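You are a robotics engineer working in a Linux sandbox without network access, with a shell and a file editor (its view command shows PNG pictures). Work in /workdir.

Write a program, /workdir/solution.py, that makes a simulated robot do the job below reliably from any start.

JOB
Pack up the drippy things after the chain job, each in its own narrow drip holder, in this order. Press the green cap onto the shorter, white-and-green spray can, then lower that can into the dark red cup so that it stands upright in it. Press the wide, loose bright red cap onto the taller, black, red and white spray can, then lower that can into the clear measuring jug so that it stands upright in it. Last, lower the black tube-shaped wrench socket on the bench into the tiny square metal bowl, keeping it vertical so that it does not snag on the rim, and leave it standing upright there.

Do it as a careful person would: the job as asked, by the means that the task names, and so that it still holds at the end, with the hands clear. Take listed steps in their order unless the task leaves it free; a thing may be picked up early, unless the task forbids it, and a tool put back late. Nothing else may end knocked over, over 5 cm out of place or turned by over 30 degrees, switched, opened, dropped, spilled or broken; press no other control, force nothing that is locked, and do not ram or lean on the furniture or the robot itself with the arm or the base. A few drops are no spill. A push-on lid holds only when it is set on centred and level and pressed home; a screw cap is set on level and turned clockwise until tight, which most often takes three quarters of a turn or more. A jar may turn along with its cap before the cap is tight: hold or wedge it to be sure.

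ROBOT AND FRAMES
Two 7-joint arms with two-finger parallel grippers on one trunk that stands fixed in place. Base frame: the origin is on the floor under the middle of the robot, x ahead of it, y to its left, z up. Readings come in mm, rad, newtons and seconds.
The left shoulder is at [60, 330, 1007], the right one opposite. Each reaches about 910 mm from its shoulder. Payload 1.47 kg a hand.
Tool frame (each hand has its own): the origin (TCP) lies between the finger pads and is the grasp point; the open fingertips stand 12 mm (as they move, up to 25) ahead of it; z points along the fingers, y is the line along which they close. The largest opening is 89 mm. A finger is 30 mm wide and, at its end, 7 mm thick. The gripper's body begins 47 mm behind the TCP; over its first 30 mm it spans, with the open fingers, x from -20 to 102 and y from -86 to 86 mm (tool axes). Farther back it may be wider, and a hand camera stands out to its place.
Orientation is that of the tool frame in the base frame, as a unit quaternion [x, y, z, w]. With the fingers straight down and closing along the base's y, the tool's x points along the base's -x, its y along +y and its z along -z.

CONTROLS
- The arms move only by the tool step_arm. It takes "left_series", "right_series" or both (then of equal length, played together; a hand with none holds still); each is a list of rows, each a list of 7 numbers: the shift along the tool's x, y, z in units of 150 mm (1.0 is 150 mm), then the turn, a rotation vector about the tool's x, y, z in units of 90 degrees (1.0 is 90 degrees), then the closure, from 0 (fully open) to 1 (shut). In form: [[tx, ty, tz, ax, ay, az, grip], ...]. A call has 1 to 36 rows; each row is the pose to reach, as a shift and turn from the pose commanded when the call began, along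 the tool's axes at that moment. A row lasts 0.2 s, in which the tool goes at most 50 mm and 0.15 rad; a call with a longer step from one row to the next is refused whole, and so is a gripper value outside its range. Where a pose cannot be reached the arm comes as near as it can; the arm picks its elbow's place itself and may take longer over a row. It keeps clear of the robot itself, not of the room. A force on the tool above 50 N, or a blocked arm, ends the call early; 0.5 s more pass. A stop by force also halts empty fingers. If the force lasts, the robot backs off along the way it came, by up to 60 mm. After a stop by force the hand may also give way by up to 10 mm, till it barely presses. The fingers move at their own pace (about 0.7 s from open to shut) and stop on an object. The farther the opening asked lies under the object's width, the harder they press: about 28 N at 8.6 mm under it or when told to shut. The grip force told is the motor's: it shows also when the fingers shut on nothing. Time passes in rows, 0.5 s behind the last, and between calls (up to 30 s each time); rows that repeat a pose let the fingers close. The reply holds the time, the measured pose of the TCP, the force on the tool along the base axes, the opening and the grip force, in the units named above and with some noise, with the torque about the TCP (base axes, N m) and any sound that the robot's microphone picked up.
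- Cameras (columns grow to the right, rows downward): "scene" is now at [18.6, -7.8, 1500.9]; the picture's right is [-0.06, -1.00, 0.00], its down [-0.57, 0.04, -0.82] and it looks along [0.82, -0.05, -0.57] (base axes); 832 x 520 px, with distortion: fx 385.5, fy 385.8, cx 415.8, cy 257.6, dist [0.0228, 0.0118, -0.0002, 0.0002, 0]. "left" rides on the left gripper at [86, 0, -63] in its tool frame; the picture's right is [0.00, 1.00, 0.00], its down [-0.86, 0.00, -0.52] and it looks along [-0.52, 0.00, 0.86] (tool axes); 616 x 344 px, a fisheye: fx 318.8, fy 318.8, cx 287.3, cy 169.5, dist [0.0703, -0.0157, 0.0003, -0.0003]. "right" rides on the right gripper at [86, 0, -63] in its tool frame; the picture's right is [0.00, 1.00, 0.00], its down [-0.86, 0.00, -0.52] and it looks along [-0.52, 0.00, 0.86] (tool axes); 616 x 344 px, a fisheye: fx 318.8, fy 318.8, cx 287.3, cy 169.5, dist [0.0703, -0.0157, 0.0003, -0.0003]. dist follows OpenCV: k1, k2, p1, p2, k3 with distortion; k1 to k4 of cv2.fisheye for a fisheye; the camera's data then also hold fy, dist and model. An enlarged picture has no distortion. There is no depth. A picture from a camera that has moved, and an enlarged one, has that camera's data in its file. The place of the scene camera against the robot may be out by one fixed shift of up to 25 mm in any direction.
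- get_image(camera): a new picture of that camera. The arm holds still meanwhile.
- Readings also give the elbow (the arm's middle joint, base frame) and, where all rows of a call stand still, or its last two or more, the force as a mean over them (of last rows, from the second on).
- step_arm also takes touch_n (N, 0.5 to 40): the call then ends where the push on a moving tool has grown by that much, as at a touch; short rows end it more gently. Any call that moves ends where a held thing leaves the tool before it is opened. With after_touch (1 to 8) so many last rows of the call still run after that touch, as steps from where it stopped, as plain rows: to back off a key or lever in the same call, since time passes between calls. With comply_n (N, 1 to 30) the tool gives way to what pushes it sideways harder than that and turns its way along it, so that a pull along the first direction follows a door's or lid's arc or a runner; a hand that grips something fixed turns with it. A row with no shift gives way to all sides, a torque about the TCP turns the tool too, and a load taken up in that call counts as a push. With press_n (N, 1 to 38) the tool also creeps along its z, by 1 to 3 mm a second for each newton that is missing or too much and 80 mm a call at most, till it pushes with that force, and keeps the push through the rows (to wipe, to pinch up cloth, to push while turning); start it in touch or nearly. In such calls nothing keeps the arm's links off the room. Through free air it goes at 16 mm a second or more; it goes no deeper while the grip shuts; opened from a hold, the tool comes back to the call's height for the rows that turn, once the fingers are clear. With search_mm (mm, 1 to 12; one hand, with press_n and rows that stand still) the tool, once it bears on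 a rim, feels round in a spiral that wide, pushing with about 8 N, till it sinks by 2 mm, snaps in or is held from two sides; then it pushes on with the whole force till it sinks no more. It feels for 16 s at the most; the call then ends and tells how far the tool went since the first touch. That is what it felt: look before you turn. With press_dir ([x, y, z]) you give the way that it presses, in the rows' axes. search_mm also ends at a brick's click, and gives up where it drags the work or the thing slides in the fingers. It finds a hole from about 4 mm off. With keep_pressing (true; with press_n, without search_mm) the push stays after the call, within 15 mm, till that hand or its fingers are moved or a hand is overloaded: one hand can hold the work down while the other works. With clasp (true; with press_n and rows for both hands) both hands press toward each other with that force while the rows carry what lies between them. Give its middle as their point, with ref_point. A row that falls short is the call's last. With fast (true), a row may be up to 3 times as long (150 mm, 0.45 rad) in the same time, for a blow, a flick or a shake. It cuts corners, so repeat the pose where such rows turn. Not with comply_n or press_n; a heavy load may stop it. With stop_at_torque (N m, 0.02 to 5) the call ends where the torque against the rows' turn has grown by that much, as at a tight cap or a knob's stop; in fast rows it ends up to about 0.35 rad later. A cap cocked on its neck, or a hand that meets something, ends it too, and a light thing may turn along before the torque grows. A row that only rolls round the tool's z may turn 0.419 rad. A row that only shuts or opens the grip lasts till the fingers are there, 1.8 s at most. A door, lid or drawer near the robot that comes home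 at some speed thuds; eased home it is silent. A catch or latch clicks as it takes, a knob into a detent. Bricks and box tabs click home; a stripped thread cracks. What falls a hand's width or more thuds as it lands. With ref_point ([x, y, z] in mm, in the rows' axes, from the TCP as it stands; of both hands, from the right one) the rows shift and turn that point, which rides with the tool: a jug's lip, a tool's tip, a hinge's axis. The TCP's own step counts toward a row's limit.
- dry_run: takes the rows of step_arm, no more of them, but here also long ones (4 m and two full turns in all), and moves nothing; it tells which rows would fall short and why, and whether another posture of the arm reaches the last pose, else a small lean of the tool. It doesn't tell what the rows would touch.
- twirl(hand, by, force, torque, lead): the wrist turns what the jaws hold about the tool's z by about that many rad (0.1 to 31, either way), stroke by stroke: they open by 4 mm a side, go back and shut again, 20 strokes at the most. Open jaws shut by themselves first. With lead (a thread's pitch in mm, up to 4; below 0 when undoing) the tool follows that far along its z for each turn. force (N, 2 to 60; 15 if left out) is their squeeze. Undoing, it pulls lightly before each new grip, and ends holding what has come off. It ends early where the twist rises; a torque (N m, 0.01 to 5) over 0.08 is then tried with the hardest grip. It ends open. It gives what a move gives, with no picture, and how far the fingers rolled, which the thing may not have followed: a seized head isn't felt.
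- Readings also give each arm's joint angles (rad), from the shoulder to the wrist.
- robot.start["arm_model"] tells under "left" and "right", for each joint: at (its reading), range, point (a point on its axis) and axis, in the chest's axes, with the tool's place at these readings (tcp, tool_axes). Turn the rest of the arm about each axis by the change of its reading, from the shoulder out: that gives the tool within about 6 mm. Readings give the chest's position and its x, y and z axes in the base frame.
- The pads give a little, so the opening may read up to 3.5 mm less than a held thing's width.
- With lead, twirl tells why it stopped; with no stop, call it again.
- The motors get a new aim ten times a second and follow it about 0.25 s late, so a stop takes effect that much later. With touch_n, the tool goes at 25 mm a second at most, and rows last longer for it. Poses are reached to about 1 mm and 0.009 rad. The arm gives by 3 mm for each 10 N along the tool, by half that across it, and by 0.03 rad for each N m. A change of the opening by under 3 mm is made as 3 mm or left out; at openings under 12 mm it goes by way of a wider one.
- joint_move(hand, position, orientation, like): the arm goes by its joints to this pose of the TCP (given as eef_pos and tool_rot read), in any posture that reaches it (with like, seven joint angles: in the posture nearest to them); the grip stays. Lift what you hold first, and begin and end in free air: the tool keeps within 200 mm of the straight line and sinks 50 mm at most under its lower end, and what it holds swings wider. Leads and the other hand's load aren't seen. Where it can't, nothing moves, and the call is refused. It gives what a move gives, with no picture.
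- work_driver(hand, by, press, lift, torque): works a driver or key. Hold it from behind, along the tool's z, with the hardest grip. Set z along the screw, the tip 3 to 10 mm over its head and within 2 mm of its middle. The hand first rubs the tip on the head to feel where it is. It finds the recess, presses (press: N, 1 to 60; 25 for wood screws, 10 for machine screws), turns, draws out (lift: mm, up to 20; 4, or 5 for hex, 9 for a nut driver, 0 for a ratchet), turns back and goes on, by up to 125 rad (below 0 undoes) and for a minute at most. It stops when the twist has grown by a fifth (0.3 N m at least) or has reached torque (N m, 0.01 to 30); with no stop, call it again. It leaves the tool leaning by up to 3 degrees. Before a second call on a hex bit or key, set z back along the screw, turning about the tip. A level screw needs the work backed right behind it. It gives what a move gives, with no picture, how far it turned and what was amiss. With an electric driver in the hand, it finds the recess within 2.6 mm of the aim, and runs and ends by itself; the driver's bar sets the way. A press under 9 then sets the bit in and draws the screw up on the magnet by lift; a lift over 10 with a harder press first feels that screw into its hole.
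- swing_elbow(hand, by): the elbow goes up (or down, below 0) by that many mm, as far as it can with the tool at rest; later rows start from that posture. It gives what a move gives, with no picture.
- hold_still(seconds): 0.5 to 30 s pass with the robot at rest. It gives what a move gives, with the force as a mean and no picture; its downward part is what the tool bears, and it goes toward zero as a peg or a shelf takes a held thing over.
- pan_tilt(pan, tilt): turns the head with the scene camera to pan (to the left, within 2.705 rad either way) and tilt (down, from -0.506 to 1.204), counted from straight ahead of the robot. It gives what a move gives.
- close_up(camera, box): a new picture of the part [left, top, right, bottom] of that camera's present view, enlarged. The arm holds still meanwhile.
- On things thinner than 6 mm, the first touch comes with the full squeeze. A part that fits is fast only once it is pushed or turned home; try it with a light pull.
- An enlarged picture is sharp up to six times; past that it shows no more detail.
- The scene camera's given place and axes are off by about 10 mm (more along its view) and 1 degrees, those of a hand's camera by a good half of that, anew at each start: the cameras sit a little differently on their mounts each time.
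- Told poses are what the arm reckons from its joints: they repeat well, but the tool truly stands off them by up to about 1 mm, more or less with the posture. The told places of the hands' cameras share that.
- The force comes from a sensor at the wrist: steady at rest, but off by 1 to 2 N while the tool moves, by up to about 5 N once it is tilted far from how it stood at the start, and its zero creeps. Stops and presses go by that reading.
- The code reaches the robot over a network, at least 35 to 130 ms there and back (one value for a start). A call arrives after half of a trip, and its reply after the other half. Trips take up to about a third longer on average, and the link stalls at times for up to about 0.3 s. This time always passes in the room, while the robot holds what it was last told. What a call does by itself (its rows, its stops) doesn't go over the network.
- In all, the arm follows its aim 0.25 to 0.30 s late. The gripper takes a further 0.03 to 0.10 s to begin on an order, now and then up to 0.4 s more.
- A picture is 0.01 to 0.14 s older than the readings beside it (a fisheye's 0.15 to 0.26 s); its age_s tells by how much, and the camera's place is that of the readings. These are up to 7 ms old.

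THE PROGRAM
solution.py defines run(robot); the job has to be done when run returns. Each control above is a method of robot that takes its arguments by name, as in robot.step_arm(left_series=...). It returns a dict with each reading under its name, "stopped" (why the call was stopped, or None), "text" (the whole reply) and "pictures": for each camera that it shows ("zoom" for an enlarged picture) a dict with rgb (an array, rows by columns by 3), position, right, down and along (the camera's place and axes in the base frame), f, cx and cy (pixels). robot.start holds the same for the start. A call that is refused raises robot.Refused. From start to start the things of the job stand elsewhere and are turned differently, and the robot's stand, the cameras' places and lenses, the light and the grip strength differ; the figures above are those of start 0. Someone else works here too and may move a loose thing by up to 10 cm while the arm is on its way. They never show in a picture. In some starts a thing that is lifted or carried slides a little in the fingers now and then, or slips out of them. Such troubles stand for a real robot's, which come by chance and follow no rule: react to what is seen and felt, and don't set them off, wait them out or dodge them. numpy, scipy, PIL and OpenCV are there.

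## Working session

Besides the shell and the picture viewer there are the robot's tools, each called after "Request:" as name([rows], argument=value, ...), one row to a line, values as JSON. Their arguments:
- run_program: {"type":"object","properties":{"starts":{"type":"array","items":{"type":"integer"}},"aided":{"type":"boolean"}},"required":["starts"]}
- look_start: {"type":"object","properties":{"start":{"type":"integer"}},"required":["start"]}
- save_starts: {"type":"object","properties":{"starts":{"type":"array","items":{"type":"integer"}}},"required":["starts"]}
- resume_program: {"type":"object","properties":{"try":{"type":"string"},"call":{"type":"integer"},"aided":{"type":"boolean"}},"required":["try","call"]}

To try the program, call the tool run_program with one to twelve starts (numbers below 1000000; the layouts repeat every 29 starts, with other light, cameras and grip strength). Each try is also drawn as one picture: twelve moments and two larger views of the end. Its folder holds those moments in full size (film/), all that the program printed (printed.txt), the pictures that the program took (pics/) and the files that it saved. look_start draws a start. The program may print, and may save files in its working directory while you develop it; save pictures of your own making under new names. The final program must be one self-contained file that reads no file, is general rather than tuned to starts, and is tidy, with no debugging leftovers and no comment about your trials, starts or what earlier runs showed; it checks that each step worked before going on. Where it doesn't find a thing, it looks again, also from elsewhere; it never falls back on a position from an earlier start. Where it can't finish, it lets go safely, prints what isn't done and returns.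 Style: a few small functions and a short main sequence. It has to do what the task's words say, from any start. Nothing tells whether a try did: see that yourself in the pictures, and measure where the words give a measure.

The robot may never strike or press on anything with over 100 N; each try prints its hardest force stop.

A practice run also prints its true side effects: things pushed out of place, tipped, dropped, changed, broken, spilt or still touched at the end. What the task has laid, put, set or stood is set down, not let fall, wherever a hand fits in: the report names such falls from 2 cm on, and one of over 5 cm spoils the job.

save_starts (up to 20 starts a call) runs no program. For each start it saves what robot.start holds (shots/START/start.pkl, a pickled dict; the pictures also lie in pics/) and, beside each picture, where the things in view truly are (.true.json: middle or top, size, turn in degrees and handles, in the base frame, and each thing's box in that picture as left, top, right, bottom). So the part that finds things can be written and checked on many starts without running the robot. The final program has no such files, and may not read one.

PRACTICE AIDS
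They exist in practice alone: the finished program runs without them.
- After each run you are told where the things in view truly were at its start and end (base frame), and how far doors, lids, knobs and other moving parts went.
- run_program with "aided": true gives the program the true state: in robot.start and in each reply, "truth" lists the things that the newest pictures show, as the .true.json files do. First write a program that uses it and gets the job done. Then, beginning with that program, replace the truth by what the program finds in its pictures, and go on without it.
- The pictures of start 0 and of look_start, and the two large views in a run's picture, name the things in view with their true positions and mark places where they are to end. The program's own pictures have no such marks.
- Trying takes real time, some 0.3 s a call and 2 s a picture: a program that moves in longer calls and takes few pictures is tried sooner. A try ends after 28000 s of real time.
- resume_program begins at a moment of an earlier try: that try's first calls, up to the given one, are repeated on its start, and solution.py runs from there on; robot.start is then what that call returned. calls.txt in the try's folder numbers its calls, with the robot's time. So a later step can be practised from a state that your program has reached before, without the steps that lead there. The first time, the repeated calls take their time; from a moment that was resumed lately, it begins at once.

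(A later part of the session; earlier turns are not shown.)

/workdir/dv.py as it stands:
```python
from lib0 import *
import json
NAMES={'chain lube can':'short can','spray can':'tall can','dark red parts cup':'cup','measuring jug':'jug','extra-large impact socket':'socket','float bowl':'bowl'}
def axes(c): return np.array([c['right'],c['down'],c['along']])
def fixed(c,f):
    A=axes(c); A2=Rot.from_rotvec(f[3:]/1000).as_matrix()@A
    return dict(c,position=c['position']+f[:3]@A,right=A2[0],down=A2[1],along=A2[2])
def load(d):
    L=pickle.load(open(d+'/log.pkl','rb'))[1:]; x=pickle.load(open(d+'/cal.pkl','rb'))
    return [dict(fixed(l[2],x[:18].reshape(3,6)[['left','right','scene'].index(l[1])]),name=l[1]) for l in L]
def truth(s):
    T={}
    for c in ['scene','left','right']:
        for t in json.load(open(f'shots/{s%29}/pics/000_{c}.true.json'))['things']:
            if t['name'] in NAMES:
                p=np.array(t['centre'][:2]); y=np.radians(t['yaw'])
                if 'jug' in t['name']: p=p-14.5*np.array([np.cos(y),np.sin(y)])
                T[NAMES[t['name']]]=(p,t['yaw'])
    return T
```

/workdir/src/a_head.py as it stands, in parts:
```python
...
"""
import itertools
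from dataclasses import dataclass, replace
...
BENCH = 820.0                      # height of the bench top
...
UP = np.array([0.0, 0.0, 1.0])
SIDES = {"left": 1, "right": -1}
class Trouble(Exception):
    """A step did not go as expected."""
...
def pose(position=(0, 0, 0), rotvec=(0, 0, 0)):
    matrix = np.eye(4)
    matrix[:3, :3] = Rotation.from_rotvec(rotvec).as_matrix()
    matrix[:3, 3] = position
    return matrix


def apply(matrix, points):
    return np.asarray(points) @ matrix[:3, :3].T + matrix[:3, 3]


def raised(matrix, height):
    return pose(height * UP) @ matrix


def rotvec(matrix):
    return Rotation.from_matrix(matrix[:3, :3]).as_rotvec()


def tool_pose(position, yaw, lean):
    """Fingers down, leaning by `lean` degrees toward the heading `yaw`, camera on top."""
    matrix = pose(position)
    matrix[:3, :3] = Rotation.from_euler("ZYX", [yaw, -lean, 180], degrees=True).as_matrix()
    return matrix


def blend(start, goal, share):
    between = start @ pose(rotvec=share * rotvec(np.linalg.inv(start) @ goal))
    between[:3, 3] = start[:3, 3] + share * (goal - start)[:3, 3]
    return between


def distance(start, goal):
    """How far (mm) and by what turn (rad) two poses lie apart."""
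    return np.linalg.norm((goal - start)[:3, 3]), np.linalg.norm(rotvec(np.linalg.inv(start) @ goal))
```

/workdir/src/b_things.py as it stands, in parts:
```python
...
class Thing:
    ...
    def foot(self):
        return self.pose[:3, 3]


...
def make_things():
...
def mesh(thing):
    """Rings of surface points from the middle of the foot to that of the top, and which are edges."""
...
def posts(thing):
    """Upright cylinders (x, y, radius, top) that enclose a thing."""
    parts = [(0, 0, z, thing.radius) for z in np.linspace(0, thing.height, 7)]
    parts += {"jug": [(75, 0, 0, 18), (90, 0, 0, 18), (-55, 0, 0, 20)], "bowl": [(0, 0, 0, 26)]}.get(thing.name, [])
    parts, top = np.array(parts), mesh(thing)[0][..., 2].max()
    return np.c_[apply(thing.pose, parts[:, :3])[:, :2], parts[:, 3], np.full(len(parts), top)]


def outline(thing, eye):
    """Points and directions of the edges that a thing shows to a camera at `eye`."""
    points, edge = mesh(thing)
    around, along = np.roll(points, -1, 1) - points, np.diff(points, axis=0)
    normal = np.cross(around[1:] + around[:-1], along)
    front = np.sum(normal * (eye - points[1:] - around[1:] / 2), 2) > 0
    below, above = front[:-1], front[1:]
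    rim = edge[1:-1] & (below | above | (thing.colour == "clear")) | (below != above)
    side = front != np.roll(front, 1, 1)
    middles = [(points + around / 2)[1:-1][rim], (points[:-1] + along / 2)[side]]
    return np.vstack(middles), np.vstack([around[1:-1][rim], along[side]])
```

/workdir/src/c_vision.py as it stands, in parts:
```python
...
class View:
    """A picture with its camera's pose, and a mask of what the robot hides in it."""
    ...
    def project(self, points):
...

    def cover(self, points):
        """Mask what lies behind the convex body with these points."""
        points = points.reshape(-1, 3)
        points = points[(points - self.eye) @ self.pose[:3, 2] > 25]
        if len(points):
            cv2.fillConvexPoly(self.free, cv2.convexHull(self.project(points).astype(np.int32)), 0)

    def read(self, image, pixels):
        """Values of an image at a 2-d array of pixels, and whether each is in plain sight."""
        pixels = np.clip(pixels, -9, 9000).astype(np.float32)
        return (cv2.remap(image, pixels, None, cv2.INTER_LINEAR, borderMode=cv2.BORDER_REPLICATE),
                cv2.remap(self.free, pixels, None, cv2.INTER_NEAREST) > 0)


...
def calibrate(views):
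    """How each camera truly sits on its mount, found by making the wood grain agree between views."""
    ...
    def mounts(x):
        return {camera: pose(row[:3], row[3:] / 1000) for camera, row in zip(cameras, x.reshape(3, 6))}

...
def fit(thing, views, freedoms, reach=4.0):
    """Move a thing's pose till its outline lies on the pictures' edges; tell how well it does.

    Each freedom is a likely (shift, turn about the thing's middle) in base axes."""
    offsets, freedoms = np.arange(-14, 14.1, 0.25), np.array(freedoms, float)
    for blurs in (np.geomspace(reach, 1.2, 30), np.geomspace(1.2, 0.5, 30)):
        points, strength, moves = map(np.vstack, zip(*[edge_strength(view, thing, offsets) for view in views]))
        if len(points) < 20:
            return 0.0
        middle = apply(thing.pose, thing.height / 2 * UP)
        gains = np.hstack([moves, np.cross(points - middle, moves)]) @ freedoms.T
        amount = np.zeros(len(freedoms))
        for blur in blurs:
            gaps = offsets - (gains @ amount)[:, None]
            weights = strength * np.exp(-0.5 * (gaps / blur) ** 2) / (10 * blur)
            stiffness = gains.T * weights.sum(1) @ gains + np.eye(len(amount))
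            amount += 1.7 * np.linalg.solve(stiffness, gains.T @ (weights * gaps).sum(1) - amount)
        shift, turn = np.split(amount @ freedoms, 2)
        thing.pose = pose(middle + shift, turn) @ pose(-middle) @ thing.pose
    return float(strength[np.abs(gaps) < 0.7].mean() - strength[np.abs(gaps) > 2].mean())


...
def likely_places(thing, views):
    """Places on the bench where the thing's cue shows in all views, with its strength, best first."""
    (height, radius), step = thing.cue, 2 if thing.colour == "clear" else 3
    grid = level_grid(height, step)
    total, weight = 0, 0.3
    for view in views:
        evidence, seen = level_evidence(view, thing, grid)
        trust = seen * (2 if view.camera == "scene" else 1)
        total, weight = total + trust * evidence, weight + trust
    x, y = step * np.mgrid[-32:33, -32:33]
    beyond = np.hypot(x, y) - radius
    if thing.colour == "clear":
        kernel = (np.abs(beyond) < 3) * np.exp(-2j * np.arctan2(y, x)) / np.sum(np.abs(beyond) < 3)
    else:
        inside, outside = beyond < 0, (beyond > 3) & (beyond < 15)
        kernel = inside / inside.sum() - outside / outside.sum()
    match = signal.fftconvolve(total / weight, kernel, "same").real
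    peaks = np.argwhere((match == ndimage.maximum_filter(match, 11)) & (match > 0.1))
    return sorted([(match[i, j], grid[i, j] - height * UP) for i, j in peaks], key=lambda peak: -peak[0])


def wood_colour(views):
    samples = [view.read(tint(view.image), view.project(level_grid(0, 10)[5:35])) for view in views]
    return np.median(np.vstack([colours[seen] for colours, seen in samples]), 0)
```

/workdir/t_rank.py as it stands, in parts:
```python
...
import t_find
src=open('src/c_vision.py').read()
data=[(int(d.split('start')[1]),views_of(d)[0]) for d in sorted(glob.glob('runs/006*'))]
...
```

View /workdir/my/a.png

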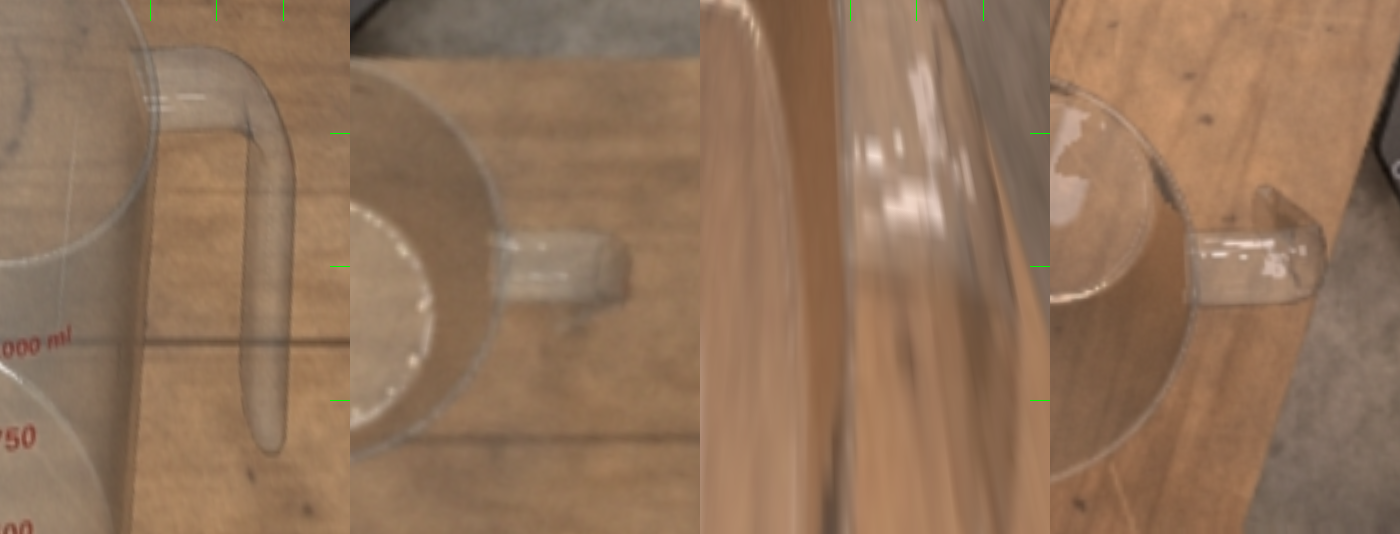

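```bash
cd /workdir; python3 - <<'E'
s=open('src/b_things.py').read()
s=s.replace('''    middles = [(points + around / 2)[1:-1][rim], (points[:-1] + along / 2)[side]]
    return np.vstack(middles), np.vstack([around[1:-1][rim], along[side]])
''','''    edges = [((points + around / 2)[1:-1][rim], around[1:-1][rim]), ((points[:-1] + along / 2)[side], along[side])]
    if thing.name == "jug":
        edges += handle_outline(thing, eye)
    return map(np.vstack, zip(*edges))


def handle_outline(jug, eye):
    spine = np.vstack([np.linspace((62, 0, 133), (86, 0, 133), 14), np.linspace((96, 0, 116), (94, 0, 35), 26)])
    ways = np.repeat([(1, 0, 0), (0, 0, -1)], (14, 26), 0)
    across = np.cross(ways, apply(np.linalg.inv(jug.pose), eye) - spine) * (6.5, 10.5, 6.5)
    across *= (6.5, 10.5, 6.5) / np.linalg.norm(across, axis=1, keepdims=True)
    return [(apply(jug.pose, spine + sign * across), ways @ jug.pose[:3, :3].T) for sign in (1, -1)]
''').replace("(90, 0, 0, 18)","(90, 0, 0, 15)").replace("(75, 0, 0, 18)","(72, 0, 0, 15)")
open('src/b_things.py','w').write(s)
s=open('src/c_vision.py').read()
s=s.replace('''        kernel = inside / inside.sum() - outside / outside.sum()
    match = signal.fftconvolve(total / weight, kernel, "same").real''','''        kernel, evidence = inside / inside.sum() - outside / outside.sum(), evidence ** 1.6
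    match = signal.fftconvolve(evidence, kernel, "same").real''').replace("    x, y = step * np.mgrid[-32:33, -32:33]\n","    evidence = total / weight\n    x, y = step * np.mgrid[-32:33, -32:33]\n")
s=s.replace('''    def cover(self, points):
        """Mask what lies behind the convex body with these points."""
        points = points.reshape(-1, 3)
        points = points[(points - self.eye) @ self.pose[:3, 2] > 25]
        if len(points):
            cv2.fillConvexPoly(self.free, cv2.convexHull(self.project(points).astype(np.int32)), 0)
''','''    def covered(self, bodies):
        """A copy with all that lies behind these convex sets of points masked."""
        view = copy.copy(self)
        view.free = self.free.copy()
        for points in bodies:
            points = points[(points - self.eye) @ self.pose[:3, 2] > 25]
            if len(points):
                cv2.fillConvexPoly(view.free, cv2.convexHull(self.project(points).astype(np.int32)), 0)
        return view
''').replace("            return 0.0\n","            return None\n").replace("tell how well it does.\n","tell how well it does,\n    or None where it is hidden.\n")
open('src/c_vision.py','w').write(s)
s=open('src/a_head.py').read().replace("import itertools","import copy\nimport itertools")
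open('src/a_head.py','w').write(s)
E
cat > src/d_robot.py <<'E'
# ---------------------------------------------------------------- the robot

def finger_length(gap):
    """How far the fingertips stand ahead of the TCP."""
    return np.interp(gap, (0, 30, 66, 89), (25.3, 25.9, 20.9, 13.4))


def hand_balls(tool, gap):
    """Balls (x, y, z, radius) that cover a hand with its camera."""
    tip, half = finger_length(gap), gap / 2
    balls = [(x, half + 4.5, tip - back, 5.5) for x in (-10, 0, 10) for back in (5, 14, 23)]
    balls += [(-6, half + 10, -16, 11), (6, half + 10, -16, 11), (0, half + 22, -38, 15), (0, half / 2 + 48, -58, 17),
              (0, 12, -67, 21), (0, 35, -67, 21), (0, 25, -97, 32), (0, 15, -130, 38), (0, 15, -165, 42),
              (-45, 10, -98, 20), (-45, 10, -120, 20)]
    balls += [(x, -y, z, radius) for x, y, z, radius in balls]
    balls = np.array(balls + [(88, 0, -85, 27), (55, 0, -118, 16), (0, 0, -205, 45), (0, 0, -247, 48)])
    return np.c_[apply(tool, balls[:, :3]), balls[:, 3]]


def shoulder(hand):
    return np.array([60, 330 * SIDES[hand], 1007])


def wrist(tool, toward):
    """The wrist's middle, which stands off the tool's axis on the side of `toward`."""
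    side = apply(np.linalg.inv(tool), toward)[:2]
    return apply(tool, [*(76 * side / np.linalg.norm(side)), -247])


def link_balls(start, end):
    return np.c_[np.linspace(start, end, 10), np.full(10, 60)]


class Rig:
    """The robot, with what is known about its cameras and the things."""

    def __init__(self, robot):
        self.robot, self.state = robot, dict(robot.start)
        self.things = make_things()
        self.closure = dict.fromkeys(SIDES, 0.0)
        self.mounts, self.wood, self.overview = {}, {}, None
        self.hand, self.held, self.in_hand = "left", None, None

    def call(self, control, **arguments):
        try:
            reply = getattr(self.robot, control)(**arguments)
        except self.robot.Refused as refusal:
            raise Trouble(f"{control} was refused: {refusal}")
        self.state.update(reply)
        if self.held:
            thing, thing.pose = self.held, self.tool() @ self.in_hand
            if abs(self.gap() - 2 * thing.radius) > 6:
                self.held = None
                raise Trouble(f"the {thing.name} has left the fingers")
        return reply

    def tool(self, hand=None):
        hand = hand or self.hand
        return pose(self.state[f"{hand}_eef_pos"], Rotation.from_quat(self.state[f"{hand}_tool_rot"]).as_rotvec())

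    def gap(self, hand=None):
        return self.state[f"{hand or self.hand}_finger_gap"]

    def rows(self, poses, hand=None):
        hand = hand or self.hand
        steps = [np.linalg.inv(self.tool(hand)) @ goal for goal in poses]
        return {f"{hand}_series": [[*(step[:3, 3] / 150), *(rotvec(step) / (np.pi / 2)), self.closure[hand]]
                                   for step in steps]}

    def move(self, *goals, step=35, **options):
        """Go through these poses in straight lines; tell why the hand stopped early, if it did."""
        poses = []
        for start, goal in zip([self.tool(), *goals], goals):
            shift, turn = distance(start, goal)
            count = int(max(shift / step, turn / 0.12)) + 1
            poses += [blend(start, goal, (i + 1) / count) for i in range(count)]
        for first in range(0, len(poses), 36):
            stopped = self.call("step_arm", **self.rows(poses[first:first + 36]), **options)["stopped"]
            if stopped:
                return stopped
        return None

    def align(self, goal, within=0.6):
        for _ in range(3):
            shift, turn = distance(self.tool(), goal)
            if shift < within and turn < within / 100:
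                return
            if self.move(goal, step=15):
                raise Trouble("the hand met something")
        if distance(self.tool(), goal)[0] > 3 + within:
            raise Trouble("the hand does not get there")

    def open(self, gap):
        self.closure[self.hand] = 1 - gap / 89
        self.call("step_arm", **self.rows([self.tool()]))

    def picture(self, camera, points=None):
        """A picture, enlarged on `points` where they are given, with the robot masked."""
        if points is None:
            view = View(camera, self.call("get_image", camera=camera)["pictures"][camera])
        else:
            pixels = np.clip(self.overview.project(points), 0, self.overview.free.shape[::-1])
            box = [int(value) for value in (*pixels.min(0), *pixels.max(0))]
            view = View(camera, self.call("close_up", camera=camera, box=box)["pictures"]["zoom"])
        view.pose, view.wood = view.pose @ self.mounts.get(camera, pose()), self.wood.get(camera)
        for hand in SIDES:
            tool, elbow = self.tool(hand), self.state[f"{hand}_elbow"]
            balls = np.vstack([hand_balls(tool, self.gap(hand)), link_balls(wrist(tool, elbow), elbow),
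                               link_balls(shoulder(hand), elbow)])
            view = view.covered(ball[:3] + ball[3] * BALL for ball in balls)
        return view


BALL = Rotation.create_group("I").apply([0.3, 0.2, 0.93])


def box_corners(x, y, heights):
    return np.array(list(itertools.product(x, y, np.add(heights, BENCH))))


E
cat > src/e_find.py <<'E'
# ---------------------------------------------------------------- finding the things

ON_BENCH = [(20, 0, 0, 0, 0, 0), (0, 20, 0, 0, 0, 0), (0, 0, 0, 0, 0, 0.5)]
LOOKOUTS = [(540, 400, 1200, 30, 31), (620, 290, 1100, 0, 10), (600, 120, 1200, -10, 40), (560, 130, 1100, -70, 31)]


def views_of(rig, thing, views):
    """The views with what stands before the thing masked."""
    def depth(other, view):
        return np.inf if other.pose is None else np.linalg.norm(apply(other.pose, other.height * UP) - view.eye)

    solid = [other for other in rig.things.values() if other.colour != "clear"]
    return [view.covered(mesh(other)[0] for other in solid if depth(other, view) < depth(thing, view))
            for view in views]


def find(rig, thing, views, within=np.inf):
    """Put the thing where these views show it, at most `within` from where it was.
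    Tell whether it was seen: True, False, or None where its place is hidden."""
    views, last = views_of(rig, thing, views), thing.pose

    def tried(start):
        trial = replace(thing, pose=start)
        return fit(trial, views, ON_BENCH), trial.pose

    stayed, best = (0, None) if last is None else tried(last)
    score = 1.25 * (stayed or 0)
    places = [(cue, place) for cue, place in likely_places(thing, views)
              if last is None or np.linalg.norm((place - last[:3, 3])[:2]) < within]
    for cue, place in places[:8]:
        if cue > 0.6 * places[0][0] or len(thing.turns) == 1:
            for turn in thing.turns:
                match, found = tried(pose(place, np.radians(turn) * UP))
                if (match or 0) > max(score, 0.09):
                    score, best = match, found
    if score < 0.08:
        return None if stayed is None else False
    thing.pose = best
    return True


def bench_pictures(rig):
    return [rig.picture("scene", box_corners((420, 920), (y - 220, y + 220), (0, 90))) for y in (-350, 0, 350)]


def hand_pictures(rig, hand):
    rig.hand, views = hand, []
    for x, y, z, yaw, lean in LOOKOUTS:
        if rig.move(tool_pose((x, SIDES[hand] * y, z), SIDES[hand] * yaw, lean)):
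            raise Trouble("the hand met something")
        rig.call("hold_still", seconds=0.5)
        views.append(rig.picture(hand))
    park(rig)
    return views


def survey(rig):
    """Look over the bench with all cameras, calibrate them and find everything."""
    for hand in SIDES:
        home = home_pose(hand)
        rig.call("joint_move", hand=hand, position=list(home[:3, 3]), like=HOME_JOINTS,
                 orientation=list(Rotation.from_matrix(home[:3, :3]).as_quat()))
    rig.call("pan_tilt", pan=0, tilt=0.8)
    rig.overview = rig.picture("scene")
    views = bench_pictures(rig) + hand_pictures(rig, "left") + hand_pictures(rig, "right")
    rig.mounts = calibrate(views)
    for view in (rig.overview, *views):
        view.pose = view.pose @ rig.mounts[view.camera]
    rig.wood = {camera: wood_colour([view for view in views if view.camera == camera]) for camera in rig.mounts}
    for view in views:
        view.wood = rig.wood[view.camera]
    for thing in rig.things.values():
        if not find(rig, thing, views):
            raise Trouble(f"the {thing.name} was not found")


def look(rig, thing):
    """Check where a thing is, and how the held one sits in the fingers. Tell how far the thing has moved."""
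    rig.call("hold_still", seconds=0.5)
    before = thing.foot.copy()
    top = max(thing.height, rig.tool()[2, 3] - BENCH if rig.held else 0)
    region = box_corners(before[0] + [-110, 110], before[1] + [-130, 130], (0, top))
    views = [rig.picture(rig.hand), rig.picture("scene", region)]
    if rig.held:
        measure_hold(rig, views)
    if find(rig, thing, views, within=130) is False:
        raise Trouble(f"the {thing.name} is not where it was")
    return np.linalg.norm(thing.foot - before)


def measure_hold(rig, views):
    """A held thing can slide along the pads and swing between them."""
    thing, tool = rig.held, rig.tool()
    x, y, z = tool[:3, :3].T
    arm = apply(thing.pose, thing.height / 2 * UP) - tool[:3, 3]
    freedoms = [(*5 * x, 0, 0, 0), (*0.3 * y, 0, 0, 0), (*5 * z, 0, 0, 0), (*0.04 * np.cross(y, arm), *0.04 * y)]
    trial = replace(thing)
    if (fit(trial, views_of(rig, thing, views), freedoms) or 0) > 0.06:
        thing.pose, rig.in_hand = trial.pose, np.linalg.inv(tool) @ trial.pose


E
cat > src/f_plan.py <<'E'
# ---------------------------------------------------------------- planning

HOME_JOINTS = [-0.6, -0.55, 0, 2.05, 0.25, 1.15, -0.55]
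LEANS = (15, 23, 30, 38, 45, 53, 60, 68)
REACH = 630                        # from the shoulder to the wrist, a little short of stretched
MARGIN = 15                        # kept from everything while travelling
CLUTTER = 30                       # height of the flat things that lie about


def home_pose(hand):
    return tool_pose((400, 560 * SIDES[hand], 1200), 0, 31)


def in_reach(hand, tool):
    return 230 < np.linalg.norm(wrist(tool, shoulder(hand)) - shoulder(hand)) < REACH


def body_balls(hand, tool, gap):
    joint = wrist(tool, shoulder(hand))
    return np.vstack([hand_balls(tool, gap), link_balls(joint, (joint + shoulder(hand) + 150 * UP) / 2)])


def obstacles(rig, *but):
    return np.vstack([posts(thing) for thing in rig.things.values() if thing.pose is not None and thing not in but])


def gaps_to(balls, cylinders):
    """For each ball and upright cylinder: the gap beside it, and that over its top."""
    beside = np.linalg.norm(balls[:, None, :2] - cylinders[:, :2], axis=2) - cylinders[:, 2]
    return beside - balls[:, 3:], balls[:, 2:3] - balls[:, 3:] - cylinders[:, 3]


def rating(hand, tool, gap, cylinders, lift):
    """How good a pose is to work at, coming from `lift` above; below zero where it will not do."""
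    balls = body_balls(hand, tool, gap)
    if not (in_reach(hand, tool) and in_reach(hand, raised(tool, lift))) or min(balls[:, 2] - balls[:, 3]) < BENCH:
        return -np.inf
    room = np.maximum(*gaps_to(balls, cylinders)).min()
    outward = (tool[:3, 3] - shoulder(hand))[:2]
    twist = distance(tool, tool_pose(tool[:3, 3], np.degrees(np.arctan2(*outward[::-1])), 28))[1]
    return min(room, 25) + 15 - 8 * twist if room > 3 else -np.inf


def route(hand, start, goal, gap, cylinders, load=None):
    """A low way from start to goal, or to just over it, that passes round or over the things.
    `load` holds the carried thing's points in the tool frame."""
    shift, turn = distance(start, goal)
    shares = np.linspace(0, 1, int(max(shift / 25, turn / 0.15)) + 2)
    sideways = np.cross(UP, (goal - start)[:3, 3]) / (shift + 1)
    ways = []
    for bow in (0, -70, 70, -140, 140) if shift > 120 else (0,):
        poses = [pose(bow * np.sin(np.pi * share) * sideways) @ blend(start, goal, share) for share in shares]
        clear = np.array([tool[2, 3] + lift_needed(hand, tool, gap, cylinders, load) for tool in poses])
        heights = ndimage.maximum_filter1d(clear, 3)
        heights = np.minimum(np.maximum.accumulate(heights), np.maximum.accumulate(heights[::-1])[::-1])
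        way = [raised(tool, z - tool[2, 3]) for tool, z in zip([*poses, goal], [*heights, clear[-1]])]
        if all(in_reach(hand, tool) for tool in way[2:]):
            ways.append((heights.max() + 0.4 * abs(bow), way))
    return min(ways, key=lambda way: way[0])[1] if ways else None


def lift_needed(hand, tool, gap, cylinders, load):
    balls = body_balls(hand, tool, gap)
    if load is not None:
        balls = np.vstack([balls, np.c_[apply(tool, load), np.zeros(len(load))]])
    beside, over = gaps_to(balls, cylinders)
    lowest = min(over[beside < MARGIN].min(initial=np.inf), min(balls[:, 2] - balls[:, 3]) - BENCH - CLUTTER)
    return max(0, MARGIN - lowest)


def load_points(thing, in_hand):
    return mesh(replace(thing, pose=in_hand))[0][::3, ::3].reshape(-1, 3)


def arm_follows(rig, hand, poses):
    picks = np.unique(np.linspace(0, len(poses) - 1, 36).astype(int))
    return "fall short" not in rig.call("dry_run", **rig.rows([poses[i] for i in picks], hand))["text"]


def holding_pose(thing, yaw, lean):
    """The tool's pose in the thing's own frame, with the pads reaching down to its grip height."""
    spare = finger_length(2 * thing.radius) - 20
    height = thing.grip + 20 * np.cos(np.radians(lean)) + 15 * np.sin(np.radians(lean))
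    return tool_pose(height * UP, yaw, lean) @ pose((0, 0, -spare))


def seating_pose(in_hand, seat, yaw):
    """The tool's pose, headed along `yaw`, that stands the held thing upright on `seat`."""
    axis = in_hand[:3, 2]
    tool = tool_pose((0, 0, 0), yaw, np.degrees(np.arctan2(axis[0], -axis[2])))
    tool = pose(rotvec=np.cross(tool[:3, :3] @ axis, UP)) @ tool
    return pose(seat - (tool @ in_hand)[:3, 3]) @ tool


def best_of(options, count):
    return sorted([option for option in options if option[0] > -np.inf], key=lambda option: -option[0])[:count]


def seatings(rig, hand, thing, in_hand, target, floor):
    """The best (rating, yaw, pose) for setting a thing down `floor` over the target's foot."""
    cylinders, lift = obstacles(rig, thing, target), target.height - floor + MARGIN
    tools = {yaw: seating_pose(in_hand, target.foot + floor * UP, yaw) for yaw in range(-130, 131, 10)}
    return best_of([(rating(hand, tool, open_gap(thing), cylinders, lift), yaw, tool)
                    for yaw, tool in tools.items()], 3)


def open_gap(thing):
    return 2 * thing.radius + 16


def plan_grasp(rig, thing, target, floor):
    """The hand and the grasp (in the thing's frame) with which it can be both taken and put."""
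    cylinders, options = obstacles(rig, thing), []
    for hand, lean in itertools.product(SIDES, LEANS):
        grasps = [holding_pose(thing, yaw, lean) for yaw in range(0, 360, 10)]
        takes = best_of([(rating(hand, thing.pose @ grasp, open_gap(thing), cylinders, 70), grasp)
                         for grasp in grasps], 3)
        for rated, grasp in takes:
            options += [(rated + put[0], hand, grasp, put[2])
                        for put in seatings(rig, hand, thing, np.linalg.inv(grasp), target, floor)[:2]]
    for _, hand, grasp, put in best_of(options, 40):
        take, load = thing.pose @ grasp, load_points(thing, np.linalg.inv(grasp))
        there = route(hand, rig.tool(hand), take, open_gap(thing), obstacles(rig))
        onward = route(hand, take, put, 2 * thing.radius, cylinders, load)
        if there and onward and arm_follows(rig, hand, [*there, take, *onward, put]):
            return hand, grasp
    raise Trouble(f"no way to bring the {thing.name} to the {target.name}")


def plan_seating(rig, target, floor):
    """The heading with which the held thing can be put."""
    for _, yaw, put in seatings(rig, rig.hand, rig.held, rig.in_hand, target, floor):
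        way = way_to(rig, put)
        if way and arm_follows(rig, rig.hand, [*way, put]):
            return yaw
    raise Trouble(f"no way to bring the {rig.held.name} to the {target.name}")


def way_to(rig, goal):
    load = load_points(rig.held, rig.in_hand) if rig.held else None
    return route(rig.hand, rig.tool(), goal, rig.gap(), obstacles(rig, rig.held), load)


E
cat > src/g_skills.py <<'E'
# ---------------------------------------------------------------- handling

def travel(rig, goal):
    """Go to the goal, or as low over it as keeps clear of everything."""
    way = way_to(rig, goal)
    if not way:
        raise Trouble("no free way")
    if rig.move(*way):
        raise Trouble("the hand met something")
    rig.align(way[-1], within=3)


def park(rig):
    if distance(rig.tool(), home_pose(rig.hand))[0] > 20:
        if any(thing.pose is not None for thing in rig.things.values()):
            travel(rig, home_pose(rig.hand))
        else:
            rig.move(home_pose(rig.hand))


def lookout(tool, thing, above_middle):
    """The tool's pose drawn back so that its camera sees the thing's top by that angle over the picture's middle."""
    eye, heading = apply(tool, (86, 0, -63)), np.cross(UP, tool[:3, 1])
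    slant = np.arccos(-tool[2, 2]) + np.radians(above_middle - 31)
    offset = eye - apply(thing.pose, thing.height * UP)
    return pose(-heading * np.clip(offset @ heading + offset[2] * np.tan(slant), 0, 200)) @ tool


def confirm(rig, thing):
    if look(rig, thing) > 12:
        raise Trouble(f"the {thing.name} has been moved")


def pick(rig, thing, target, floor):
    hand, grasp = plan_grasp(rig, thing, target, floor)
    if hand != rig.hand:
        park(rig)
        rig.hand = hand
    rig.open(open_gap(thing))
    grasp = thing.pose @ grasp
    anchor = thing.foot.copy()

    def take():
        return pose(thing.foot - anchor) @ grasp

    travel(rig, lookout(raised(take(), 80), thing, 0))
    confirm(rig, thing)
    travel(rig, take())
    confirm(rig, thing)
    rig.align(raised(take(), rig.tool()[2, 3] - take()[2, 3]), within=1)
    if rig.move(take(), step=10, touch_n=4):
        raise Trouble(f"the hand met something beside the {thing.name}")
    rig.align(take())
    rig.open(0)
    if abs(rig.gap() - 2 * thing.radius) > 4:
        rig.open(open_gap(thing))
        raise Trouble(f"the {thing.name} is not between the fingers")
    rig.held, rig.in_hand = thing, np.linalg.inv(rig.tool()) @ thing.pose
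    rig.in_hand[1, 3] = 0


def place(rig, target, floor):
    """Lower the held thing, upright, till its foot rests `floor` over that of the target, and let go."""
    thing, yaw = rig.held, plan_seating(rig, target, floor)

    def put(height=0):
        return seating_pose(rig.in_hand, target.foot + (floor + height) * UP, yaw)

    depth = target.height - floor
    travel(rig, lookout(put(depth + MARGIN), target, 14))
    confirm(rig, target)
    travel(rig, put())
    confirm(rig, target)
    rig.align(put(depth + 8))
    touched = rig.move(put(-12), step=10, touch_n=4)
    short = rig.tool()[2, 3] - put()[2, 3]
    if not touched or abs(short) > 6:
        rig.move(put(depth + MARGIN), step=10)
        raise Trouble(f"the {thing.name} did not go down to its seat ({short:.0f} mm off)")
    rig.held = None
    thing.pose = pose(target.foot + floor * UP)
    rig.open(open_gap(thing))


def press_home(rig, cap):
    """Push on the middle of a cap with the shut fingertips, harder by steps, till it snaps."""
    top, cylinders = apply(cap.pose, cap.height * UP), obstacles(rig)
    tools = [tool_pose(top, yaw, lean) @ pose((13, 0, -24.5)) for yaw in range(-90, 91, 15) for lean in LEANS]
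    options = best_of([(rating(rig.hand, raised(tool, 8), 0, cylinders, 30) + 20 * -tool[2, 2], tool)
                       for tool in tools], 1)
    if not options:
        raise Trouble(f"no way to press on the {cap.name}")
    touch = options[0][1]
    travel(rig, rig.tool())
    rig.open(0)
    travel(rig, touch)
    rig.align(raised(touch, 8))
    rest = np.array(rig.state[f"{rig.hand}_ft_force"])
    if not rig.move(raised(touch, -8), step=4, touch_n=3):
        raise Trouble(f"the {cap.name} is not on its can")
    heard = False
    for force in (8, 13, 18, 23, 28, 33, 38):
        sideways = (rig.state[f"{rig.hand}_ft_force"] - rest) * (1, 1, 0)
        reply = rig.call("step_arm", **rig.rows([pose(0.6 * sideways) @ rig.tool()] * 5), press_n=force,
                         press_dir=list(-rig.tool()[2, :3]))
        heard = "snap" in reply.get("heard", "")
        if heard or reply["stopped"]:
            break
    rig.move(raised(rig.tool(), 50), step=10)
    if not heard:
        raise Trouble(f"the {cap.name} has not snapped on")


def put_on_cap(rig, cap, can, seam):
    if rig.held is not cap:
        pick(rig, cap, can, seam)
    place(rig, can, seam)
    press_home(rig, cap)
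    can.profile = can.profile[:3] + [(seam + z, radius, edge) for z, radius, edge in cap.profile]
    can.colour, can.cue = cap.colour, (seam + cap.cue[0], cap.cue[1])
    del rig.things[cap.name]


def stand_in(rig, thing, holder, floor):
    if rig.held is not thing:
        pick(rig, thing, holder, floor)
    place(rig, holder, floor)
    travel(rig, lookout(raised(rig.tool(), 80), thing, 0))
    if look(rig, thing) > 12:
        raise Trouble(f"the {thing.name} does not stand in the {holder.name}")


STEPS = [(put_on_cap, "green cap", "short can", 130), (stand_in, "short can", "cup", 4),
         (put_on_cap, "red cap", "tall can", 147.5), (stand_in, "tall can", "jug", 3),
         (stand_in, "socket", "bowl", 3)]


def run(robot):
    rig = Rig(robot)
    survey(rig)
    for step, thing, target, floor in STEPS:
        for _ in range(3):
            try:
                step(rig, rig.things[thing], rig.things[target], floor)
                break
            except Trouble as trouble:
                print(trouble)
        else:
            print("not done", thing)
            return
    park(rig)
E
cat > dev.py <<'E'


# ======== development logging
import pickle as _pk, time as _tm, traceback as _tb
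_LOG = []
_N = [0]
def _f(a): return np.round(np.asarray(a, float), 1).tolist()
def _note(*a): _LOG.append(f"[{_N[0]}] " + " ".join(str(x) for x in a))
class _Spy:
    def __init__(s, r): s._r, s.start, s.Refused, s.rec, s.truth = r, r.start, r.Refused, [], {}
    def __getattr__(s, name):
        def f(**k):
            o = getattr(s._r, name)(**k); _N[0] += 1
            s.rec.append((name, k, {a: ({c: {x: y for x, y in p.items() if x != 'rgb'} for c, p in b.items()} if a == 'pictures' else b) for a, b in o.items()}))
            for t in o.get('truth', []):
                key = t['name'] + (str(int(t['size'][2])) if t['name'] == 'lid' else '')
                if key[:3] in ('cha', 'spr', 'lid', 'dar', 'mea', 'ext', 'flo'): s.truth[key] = t
            if name == 'dry_run':
                if 'fall short' in o['text']: _note('dry', o['text'][:30], o['text'].split('(')[-1][:90])
            elif o.get('stopped') or o.get('heard') or 'press_n' in k or 'short' in o['text']:
                h = _RIG[0].hand
                _note(name, 't', o['clock'], h, o[h + '_eef_pos'], 'F', o[h + '_ft_force'], 'gap', o[h + '_finger_gap'], k.get('press_n', ''), str(o.get('stopped') or '').split(':', 1)[-1][:60], o.get('heard', ''), [l[:120] for l in o['text'].split('\n') if 'short' in l])
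            return o
        return f
_RIG = [None]
_TN = {'short can': 'chain lube can', 'tall can': 'spray can', 'cup': 'dark red parts cup', 'jug': 'measuring jug', 'socket': 'extra-large impact socket', 'bowl': 'float bowl', 'green cap': 'lid46', 'red cap': 'lid51'}
def _err(th):
    t = _RIG[0].robot.truth.get(_TN[th.name])
    if not t or th.pose is None: return ''
    c = np.array(t['centre']); y = np.radians(t['yaw'])
    if th.name == 'jug': c = c - 14.5 * np.array([np.cos(y), np.sin(y), 0])
    return f"err {_f(apply(th.pose, t['size'][2] / 2 * UP) - c)} truetilt {t['tilt']}"
def _tilt(th): return round(float(np.degrees(np.arccos(np.clip(th.pose[2, 2], -1, 1)))), 1)
_SC = []
def _wrap(name, after):
    g = globals()[name]
    def w(*a, **k):
        if name != 'fit': _SC.clear()
        r = g(*a, **k); after(r, *a, **k); return r
    globals()[name] = w
def _sc():
    v = [None if s is None else round(s, 2) for s in _SC]
    return v[:1] + sorted([x for x in v[1:] if x], reverse=True)[:3]
_wrap('fit', lambda r, *a, **k: _SC.append(r))
_wrap('find', lambda r, rig, th, *a, **k: _note('find', th.name, r, None if th.pose is None else _f(th.foot), _sc(), _err(th)))
_wrap('measure_hold', lambda r, rig, v: _note('hold', rig.held.name, _sc(), 'grip', _f(np.linalg.inv(rig.in_hand)[:3, 3]), 'tilt', _tilt(rig.held), _err(rig.held)))
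_wrap('plan_grasp', lambda r, rig, th, *a: r and _note('plan', th.name, r[0], 'lean', _f(np.degrees(np.arccos(-(th.pose @ r[1])[2, 2]))), 'yaw', _f(np.degrees(np.arctan2((th.pose @ r[1])[0, 1], -(th.pose @ r[1])[1, 1])))))
_init, _run = Rig.__init__, run
def _i(s, r): _RIG[0] = s; _init(s, r)
Rig.__init__ = _i
def _t(s, m=''): Exception.__init__(s, m); _note('TROUBLE', m)
Trouble.__init__ = _t
def run(robot):
    spy, t = _Spy(robot), _tm.process_time()
    try: _run(spy)
    except Exception: _note(_tb.format_exc()); raise
    finally:
        _note('cpu', round(_tm.process_time() - t))
        open('log.txt', 'w').write('\n'.join(_LOG) + '\n')
        _pk.dump(({k: v for k, v in robot.start.items() if k != 'pictures'}, spy.rec), open('rec.pkl', 'wb'))
E
cat > build.sh <<'E'
#!/bin/bash
cd /workdir; cat src/*.py > solution.py; [ "$1" = final ] || cat dev.py >> solution.py; python3 -m py_compile solution.py && wc -l solution.py
E
chmod +x build.sh; ./build.sh; python3 t_find.py | cut -c100-
```

```text
926 solution.py
 1.]] jug#0 [cue 0.46/0.25 fit 0.168/0.129 yaw 0 [ 0.3 -0.1]] 
7  0.5]] jug#0 [cue 0.49/0.28 fit 0.127/0.123 yaw -81 [-0.6 -0.5]] 
.2 -0.4]] jug#0 [cue 0.48/0.23 fit 0.151/0.147 yaw -151 [0.8 0.7]] 
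 0.3]] jug#0 [cue 0.44/0.26 fit 0.159/0.124 yaw 1 [ 2.2 -0.5]] 
3  0.8]] jug#0 [cue 0.43/0.24 fit 0.198/0.139 yaw 0 [-1.1 -0.4]] 
 -0. ]] jug#0 [cue 0.45/0.26 fit 0.134/0.129 yaw -13 [ 1.2 -1. ]] 
2  1.2]] jug#0 [cue 0.43/0.26 fit 0.121/0.114 yaw 125 [ 0.  -1.2]] 
.7 -1. ]] jug#0 [cue 0.46/0.25 fit 0.180/0.138 yaw -1 [1.1 0.3]] 
2 -0.9]] jug#0 [cue 0.38/0.25 fit 0.185/0.137 yaw 1 [1.2 0.3]] 
 0.2]] jug#0 [cue 0.45/0.28 fit 0.170/0.126 yaw 1 [ 0.4 -1.1]] 
.1  0.8]] jug#0 [cue 0.47/0.26 fit 0.167/0.132 yaw 1 [0.5 1.8]] 
 0.4]] jug#0 [cue 0.44/0.23 fit 0.200/0.144 yaw -1 [ 1.  -1.5]] 
```

Request:
run_program(starts=[0], aided=true)

```text
start 0: the program ran to its end; ended at 268 s after 209 calls; force stops 0; side effects: none; picture: runs/008_start0/film.png
truly, at the start (base frame, mm): chain lube can middle [652.0, 153.0, 901.0], turned 60.0 degrees; dark red parts cup middle [795.0, 74.0, 843.0], turned -77.0 degrees; spray can middle [671.0, -512.0, 909.0], turned -25.0 degrees; measuring jug middle [601.0, -143.0, 892.0], turned -105.0 degrees; extra-large impact socket middle [563.0, 190.0, 840.0], turned -53.0 degrees; float bowl middle [651.0, 15.0, 832.0], turned 157.0 degrees
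truly, at the end (base frame, mm): chain lube can middle [794.0, 73.0, 905.0], turned 58.0 degrees; dark red parts cup middle [795.0, 74.0, 843.0], turned -77.0 degrees; spray can middle [603.0, -127.0, 913.0], turned 12.0 degrees; measuring jug middle [601.0, -143.0, 892.0], turned -105.0 degrees; extra-large impact socket middle [649.0, 16.0, 844.0], turned -64.0 degrees; float bowl middle [651.0, 15.0, 832.0], turned 157.0 degrees
truly, parts that move: right workbench drawer slides from 0 (shut) to 545 (open) mm: 0 at the start, 0 to 0 on the way, 0 at the end; left workbench drawer slides from 0 (shut) to 545 (open) mm: 0 at the start, 0 to 0 on the way, 0 at the end
```

```bash
cd /workdir; cut -c1-220 runs/008_start0/log.txt
```

```text
[33] find green cap True [598.7, 351.6, 820.0] [0.16] err [-1.3, 1.6, 0.0] truetilt 0
[33] find red cap True [589.1, -368.9, 820.0] [0.15, 0.03] err [-0.9, 1.1, -0.5] truetilt 0
[33] find cup True [793.6, 74.9, 820.0] [0.22] err [-1.4, 0.9, -0.5] truetilt 0
[33] find tall can True [670.4, -511.9, 820.0] [0.13, 0.01, 0.01, 0.01] err [-0.6, 0.1, 0.5] truetilt 0
[33] find short can True [650.8, 153.7, 820.0] [0.15, 0.04, 0.03, 0.02] err [-1.2, 0.7, 0.0] truetilt 0
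[33] find socket True [562.1, 190.7, 820.0] [0.29, 0.05, 0.04, 0.03] err [-0.9, 0.7, 0.0] truetilt 0
[33] find bowl True [650.0, 16.2, 820.0] [0.18, 0.18, 0.15, 0.05] err [-1.0, 1.2, 0.0] truetilt 0
[33] find jug True [604.9, -127.0, 820.0] [0.13, 0.14, 0.13, 0.13] err [0.2, 2.0, 0.5] truetilt 0
[34] plan green cap left lean 30.0 yaw 2.4
[39] find green cap True [598.5, 348.7, 820.0] [0.14, 0.14] err [-1.5, -1.3, 0.0] truetilt 0
[43] find green cap True [598.6, 349.0, 820.0] [0.12, 0.11] err [-1.4, -1.0, 0.0] truetilt 0
[53] hold green cap [0.34] grip [0.1, 0.2, 29.1] tilt 0.6 err [-2.4, 0.4, 1.8] truetilt 0
[53] find short can True [652.7, 154.1, 820.0] [0.15, 0.16, 0.04, 0.02] err [0.7, 1.1, 0.0] truetilt 0
[57] hold green cap [0.3] grip [-0.0, 0.2, 29.8] tilt 0.3 err [-1.9, 0.7, 1.3] truetilt 1
[57] find short can True [652.8, 154.3, 820.0] [0.16, 0.15, 0.05, 0.03] err [0.8, 1.3, 0.0] truetilt 0
[59] step_arm t 85.8 left [653.1, 154.6, 983.5] F [-0.2, -0.7, -0.1] gap 66.0   the force on the tool changed by as much as was asked; the   []
[67] step_arm t 94.7 left [655.4, 153.2, 1026.0] F [-0.2, -0.1, 0.7] gap 0.0   the force on the tool changed by as much as was asked; the   []
[68] step_arm t 96.2 left [655.4, 153.3, 1025.7] F [-1.3, 0.1, 8.0] gap 0.0 8   []
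[69] step_arm t 97.8 left [655.2, 153.3, 1025.5] F [-1.0, 0.4, 12.9] gap 0.0 13   []
[70] step_arm t 99.4 left [654.8, 153.4, 1024.5] F [-3.3, 2.2, 17.7] gap 0.0 18  snap []
[72] plan short can left lean 30.0 yaw -17.3
[77] find short can True [655.6, 154.3, 820.0] [0.18, 0.18] err [0.6, 1.3, 0.0] truetilt 0
[81] find short can True [653.4, 153.4, 820.0] [0.17, 0.17, 0.07] err [-1.6, 0.4, 0.0] truetilt 0
[92] hold short can [0.22] grip [-0.2, 0.7, 148.8] tilt 0.4 err [-1.9, 0.2, 1.7] truetilt 0
[92] find cup True [794.5, 74.2, 820.0] [0.26, 0.26] err [-0.5, 0.2, -0.5] truetilt 0
[96] hold short can [0.23] grip [-0.5, 0.4, 150.0] tilt 0.6 err [-0.9, 0.3, 1.0] truetilt 0
[96] find cup True [793.6, 74.7, 820.0] [0.22, 0.21, 0.02] err [-1.4, 0.7, -0.5] truetilt 0
[98] step_arm t 127.6 left [793.9, 75.0, 974.7] F [0.2, -0.3, -1.4] gap 65.7   the force on the tool changed by as much as was asked; the   []
[103] find short can True [792.2, 73.3, 824.0] [0.15, 0.18, 0.08] err [-1.8, 0.3, 0.0] truetilt 0
[104] plan red cap right lean 30.0 yaw -8.9
[110] find red cap True [589.8, -369.3, 820.0] [0.16, 0.2, 0.05] err [-0.2, 0.7, -0.5] truetilt 0
[114] find red cap True [587.4, -369.6, 820.0] [0.17, 0.17, 0.03] err [-2.6, 0.4, -0.5] truetilt 0
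[125] hold red cap [0.32] grip [-1.3, -0.1, 29.2] tilt 0.7 err [-1.9, 0.7, 0.2] truetilt 0
[125] find tall can True [669.9, -511.9, 820.0] [0.17, 0.18, 0.05, 0.04] err [-1.1, 0.1, 0.5] truetilt 0
[129] hold red cap [0.36] grip [-0.8, -0.2, 29.0] tilt 0.8 err [-2.1, 0.9, 0.2] truetilt 1
[129] find tall can True [671.9, -512.3, 820.0] [0.14, 0.13, 0.06, 0.05] err [0.9, -0.3, 0.5] truetilt 0
[133] step_arm t 169.5 right [671.3, -511.4, 1001.1] F [0.1, -0.1, -0.1] gap 65.3   the force on the tool changed by as much as was asked; the   []
[140] step_arm t 177.6 right [674.5, -512.4, 1047.4] F [0.1, 0.1, 0.6] gap 0.0   the force on the tool changed by as much as was asked; the   []
[141] step_arm t 179.2 right [674.9, -512.3, 1047.1] F [-0.7, -0.1, 7.6] gap 0.0 8   []
[142] step_arm t 180.7 right [674.9, -512.1, 1046.9] F [-1.2, -0.2, 13.1] gap 0.0 13   []
[143] step_arm t 182.3 right [674.7, -511.8, 1046.8] F [-0.7, -0.3, 17.1] gap 0.0 18   []
[144] step_arm t 183.9 right [674.9, -511.6, 1046.5] F [-2.1, -0.3, 23.0] gap 0.0 23   []
[145] step_arm t 185.5 right [674.1, -512.0, 1045.5] F [-1.5, -0.8, 27.7] gap 0.0 28  snap []
[147] plan tall can right lean 30.0 yaw -16.4
[152] find tall can True [674.7, -511.1, 820.0] [0.2, 0.14, 0.07, 0.04] err [0.7, 0.9, 0.5] truetilt 0
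[156] find tall can True [672.6, -509.9, 820.0] [0.2, 0.15, 0.04] err [-1.4, 2.1, 0.5] truetilt 0
[164] hold tall can [0.21] grip [-0.2, 2.0, 171.3] tilt 0.2 err [-1.0, 0.3, 2.1] truetilt 1
[164] find jug True [605.4, -126.9, 820.0] [0.16, 0.17, 0.16, 0.15] err [0.6, 2.0, 0.5] truetilt 0
[168] hold tall can [0.24] grip [-0.5, 2.0, 171.2] tilt 0.3 err [-0.5, 0.8, 2.7] truetilt 1
[168] find jug True [603.5, -126.7, 820.0] [0.15, 0.15, 0.15, 0.15] err [-1.3, 2.3, 0.5] truetilt 0
[172] step_arm t 221.8 right [600.6, -127.6, 997.3] F [0.5, 0.1, -3.1] gap 65.3   the force on the tool changed by as much as was asked; the   []
[177] find tall can True [604.6, -126.4, 823.0] [0.22, 0.23, 0.03] err [1.6, 0.6, -0.5] truetilt 0
[178] plan socket left lean 30.0 yaw -19.1
[184] find socket True [561.8, 190.5, 820.0] [0.3, 0.28, 0.11] err [-1.2, 0.5, 0.0] truetilt 0
[188] find socket True [562.0, 190.4, 820.0] [0.31, 0.31] err [-1.0, 0.4, 0.0] truetilt 0
[195] hold socket [0.35] grip [-3.3, 2.6, 52.7] tilt 0.7 err [-1.1, 0.3, -0.5] truetilt 0
[195] find bowl True [650.2, 15.1, 820.0] [0.18, 0.18, 0.18, 0.08] err [-0.8, 0.1, 0.0] truetilt 0
[199] hold socket [0.21] grip [-7.5, 5.9, 52.9] tilt 6.2 err [0.5, -0.6, -2.4] truetilt 1
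[199] find bowl True [649.6, 15.5, 820.0] [0.18, 0.2, 0.17, 0.06] err [-1.4, 0.5, 0.0] truetilt 0
[203] step_arm t 257.2 left [641.1, 19.8, 876.3] F [-0.4, -0.4, -0.2] gap 28.1   the force on the tool changed by as much as was asked; the   []
[208] find socket True [647.9, 16.6, 823.0] [0.21, 0.14] err [-1.1, 0.6, -1.0] truetilt 0
[209] cpu 29
```

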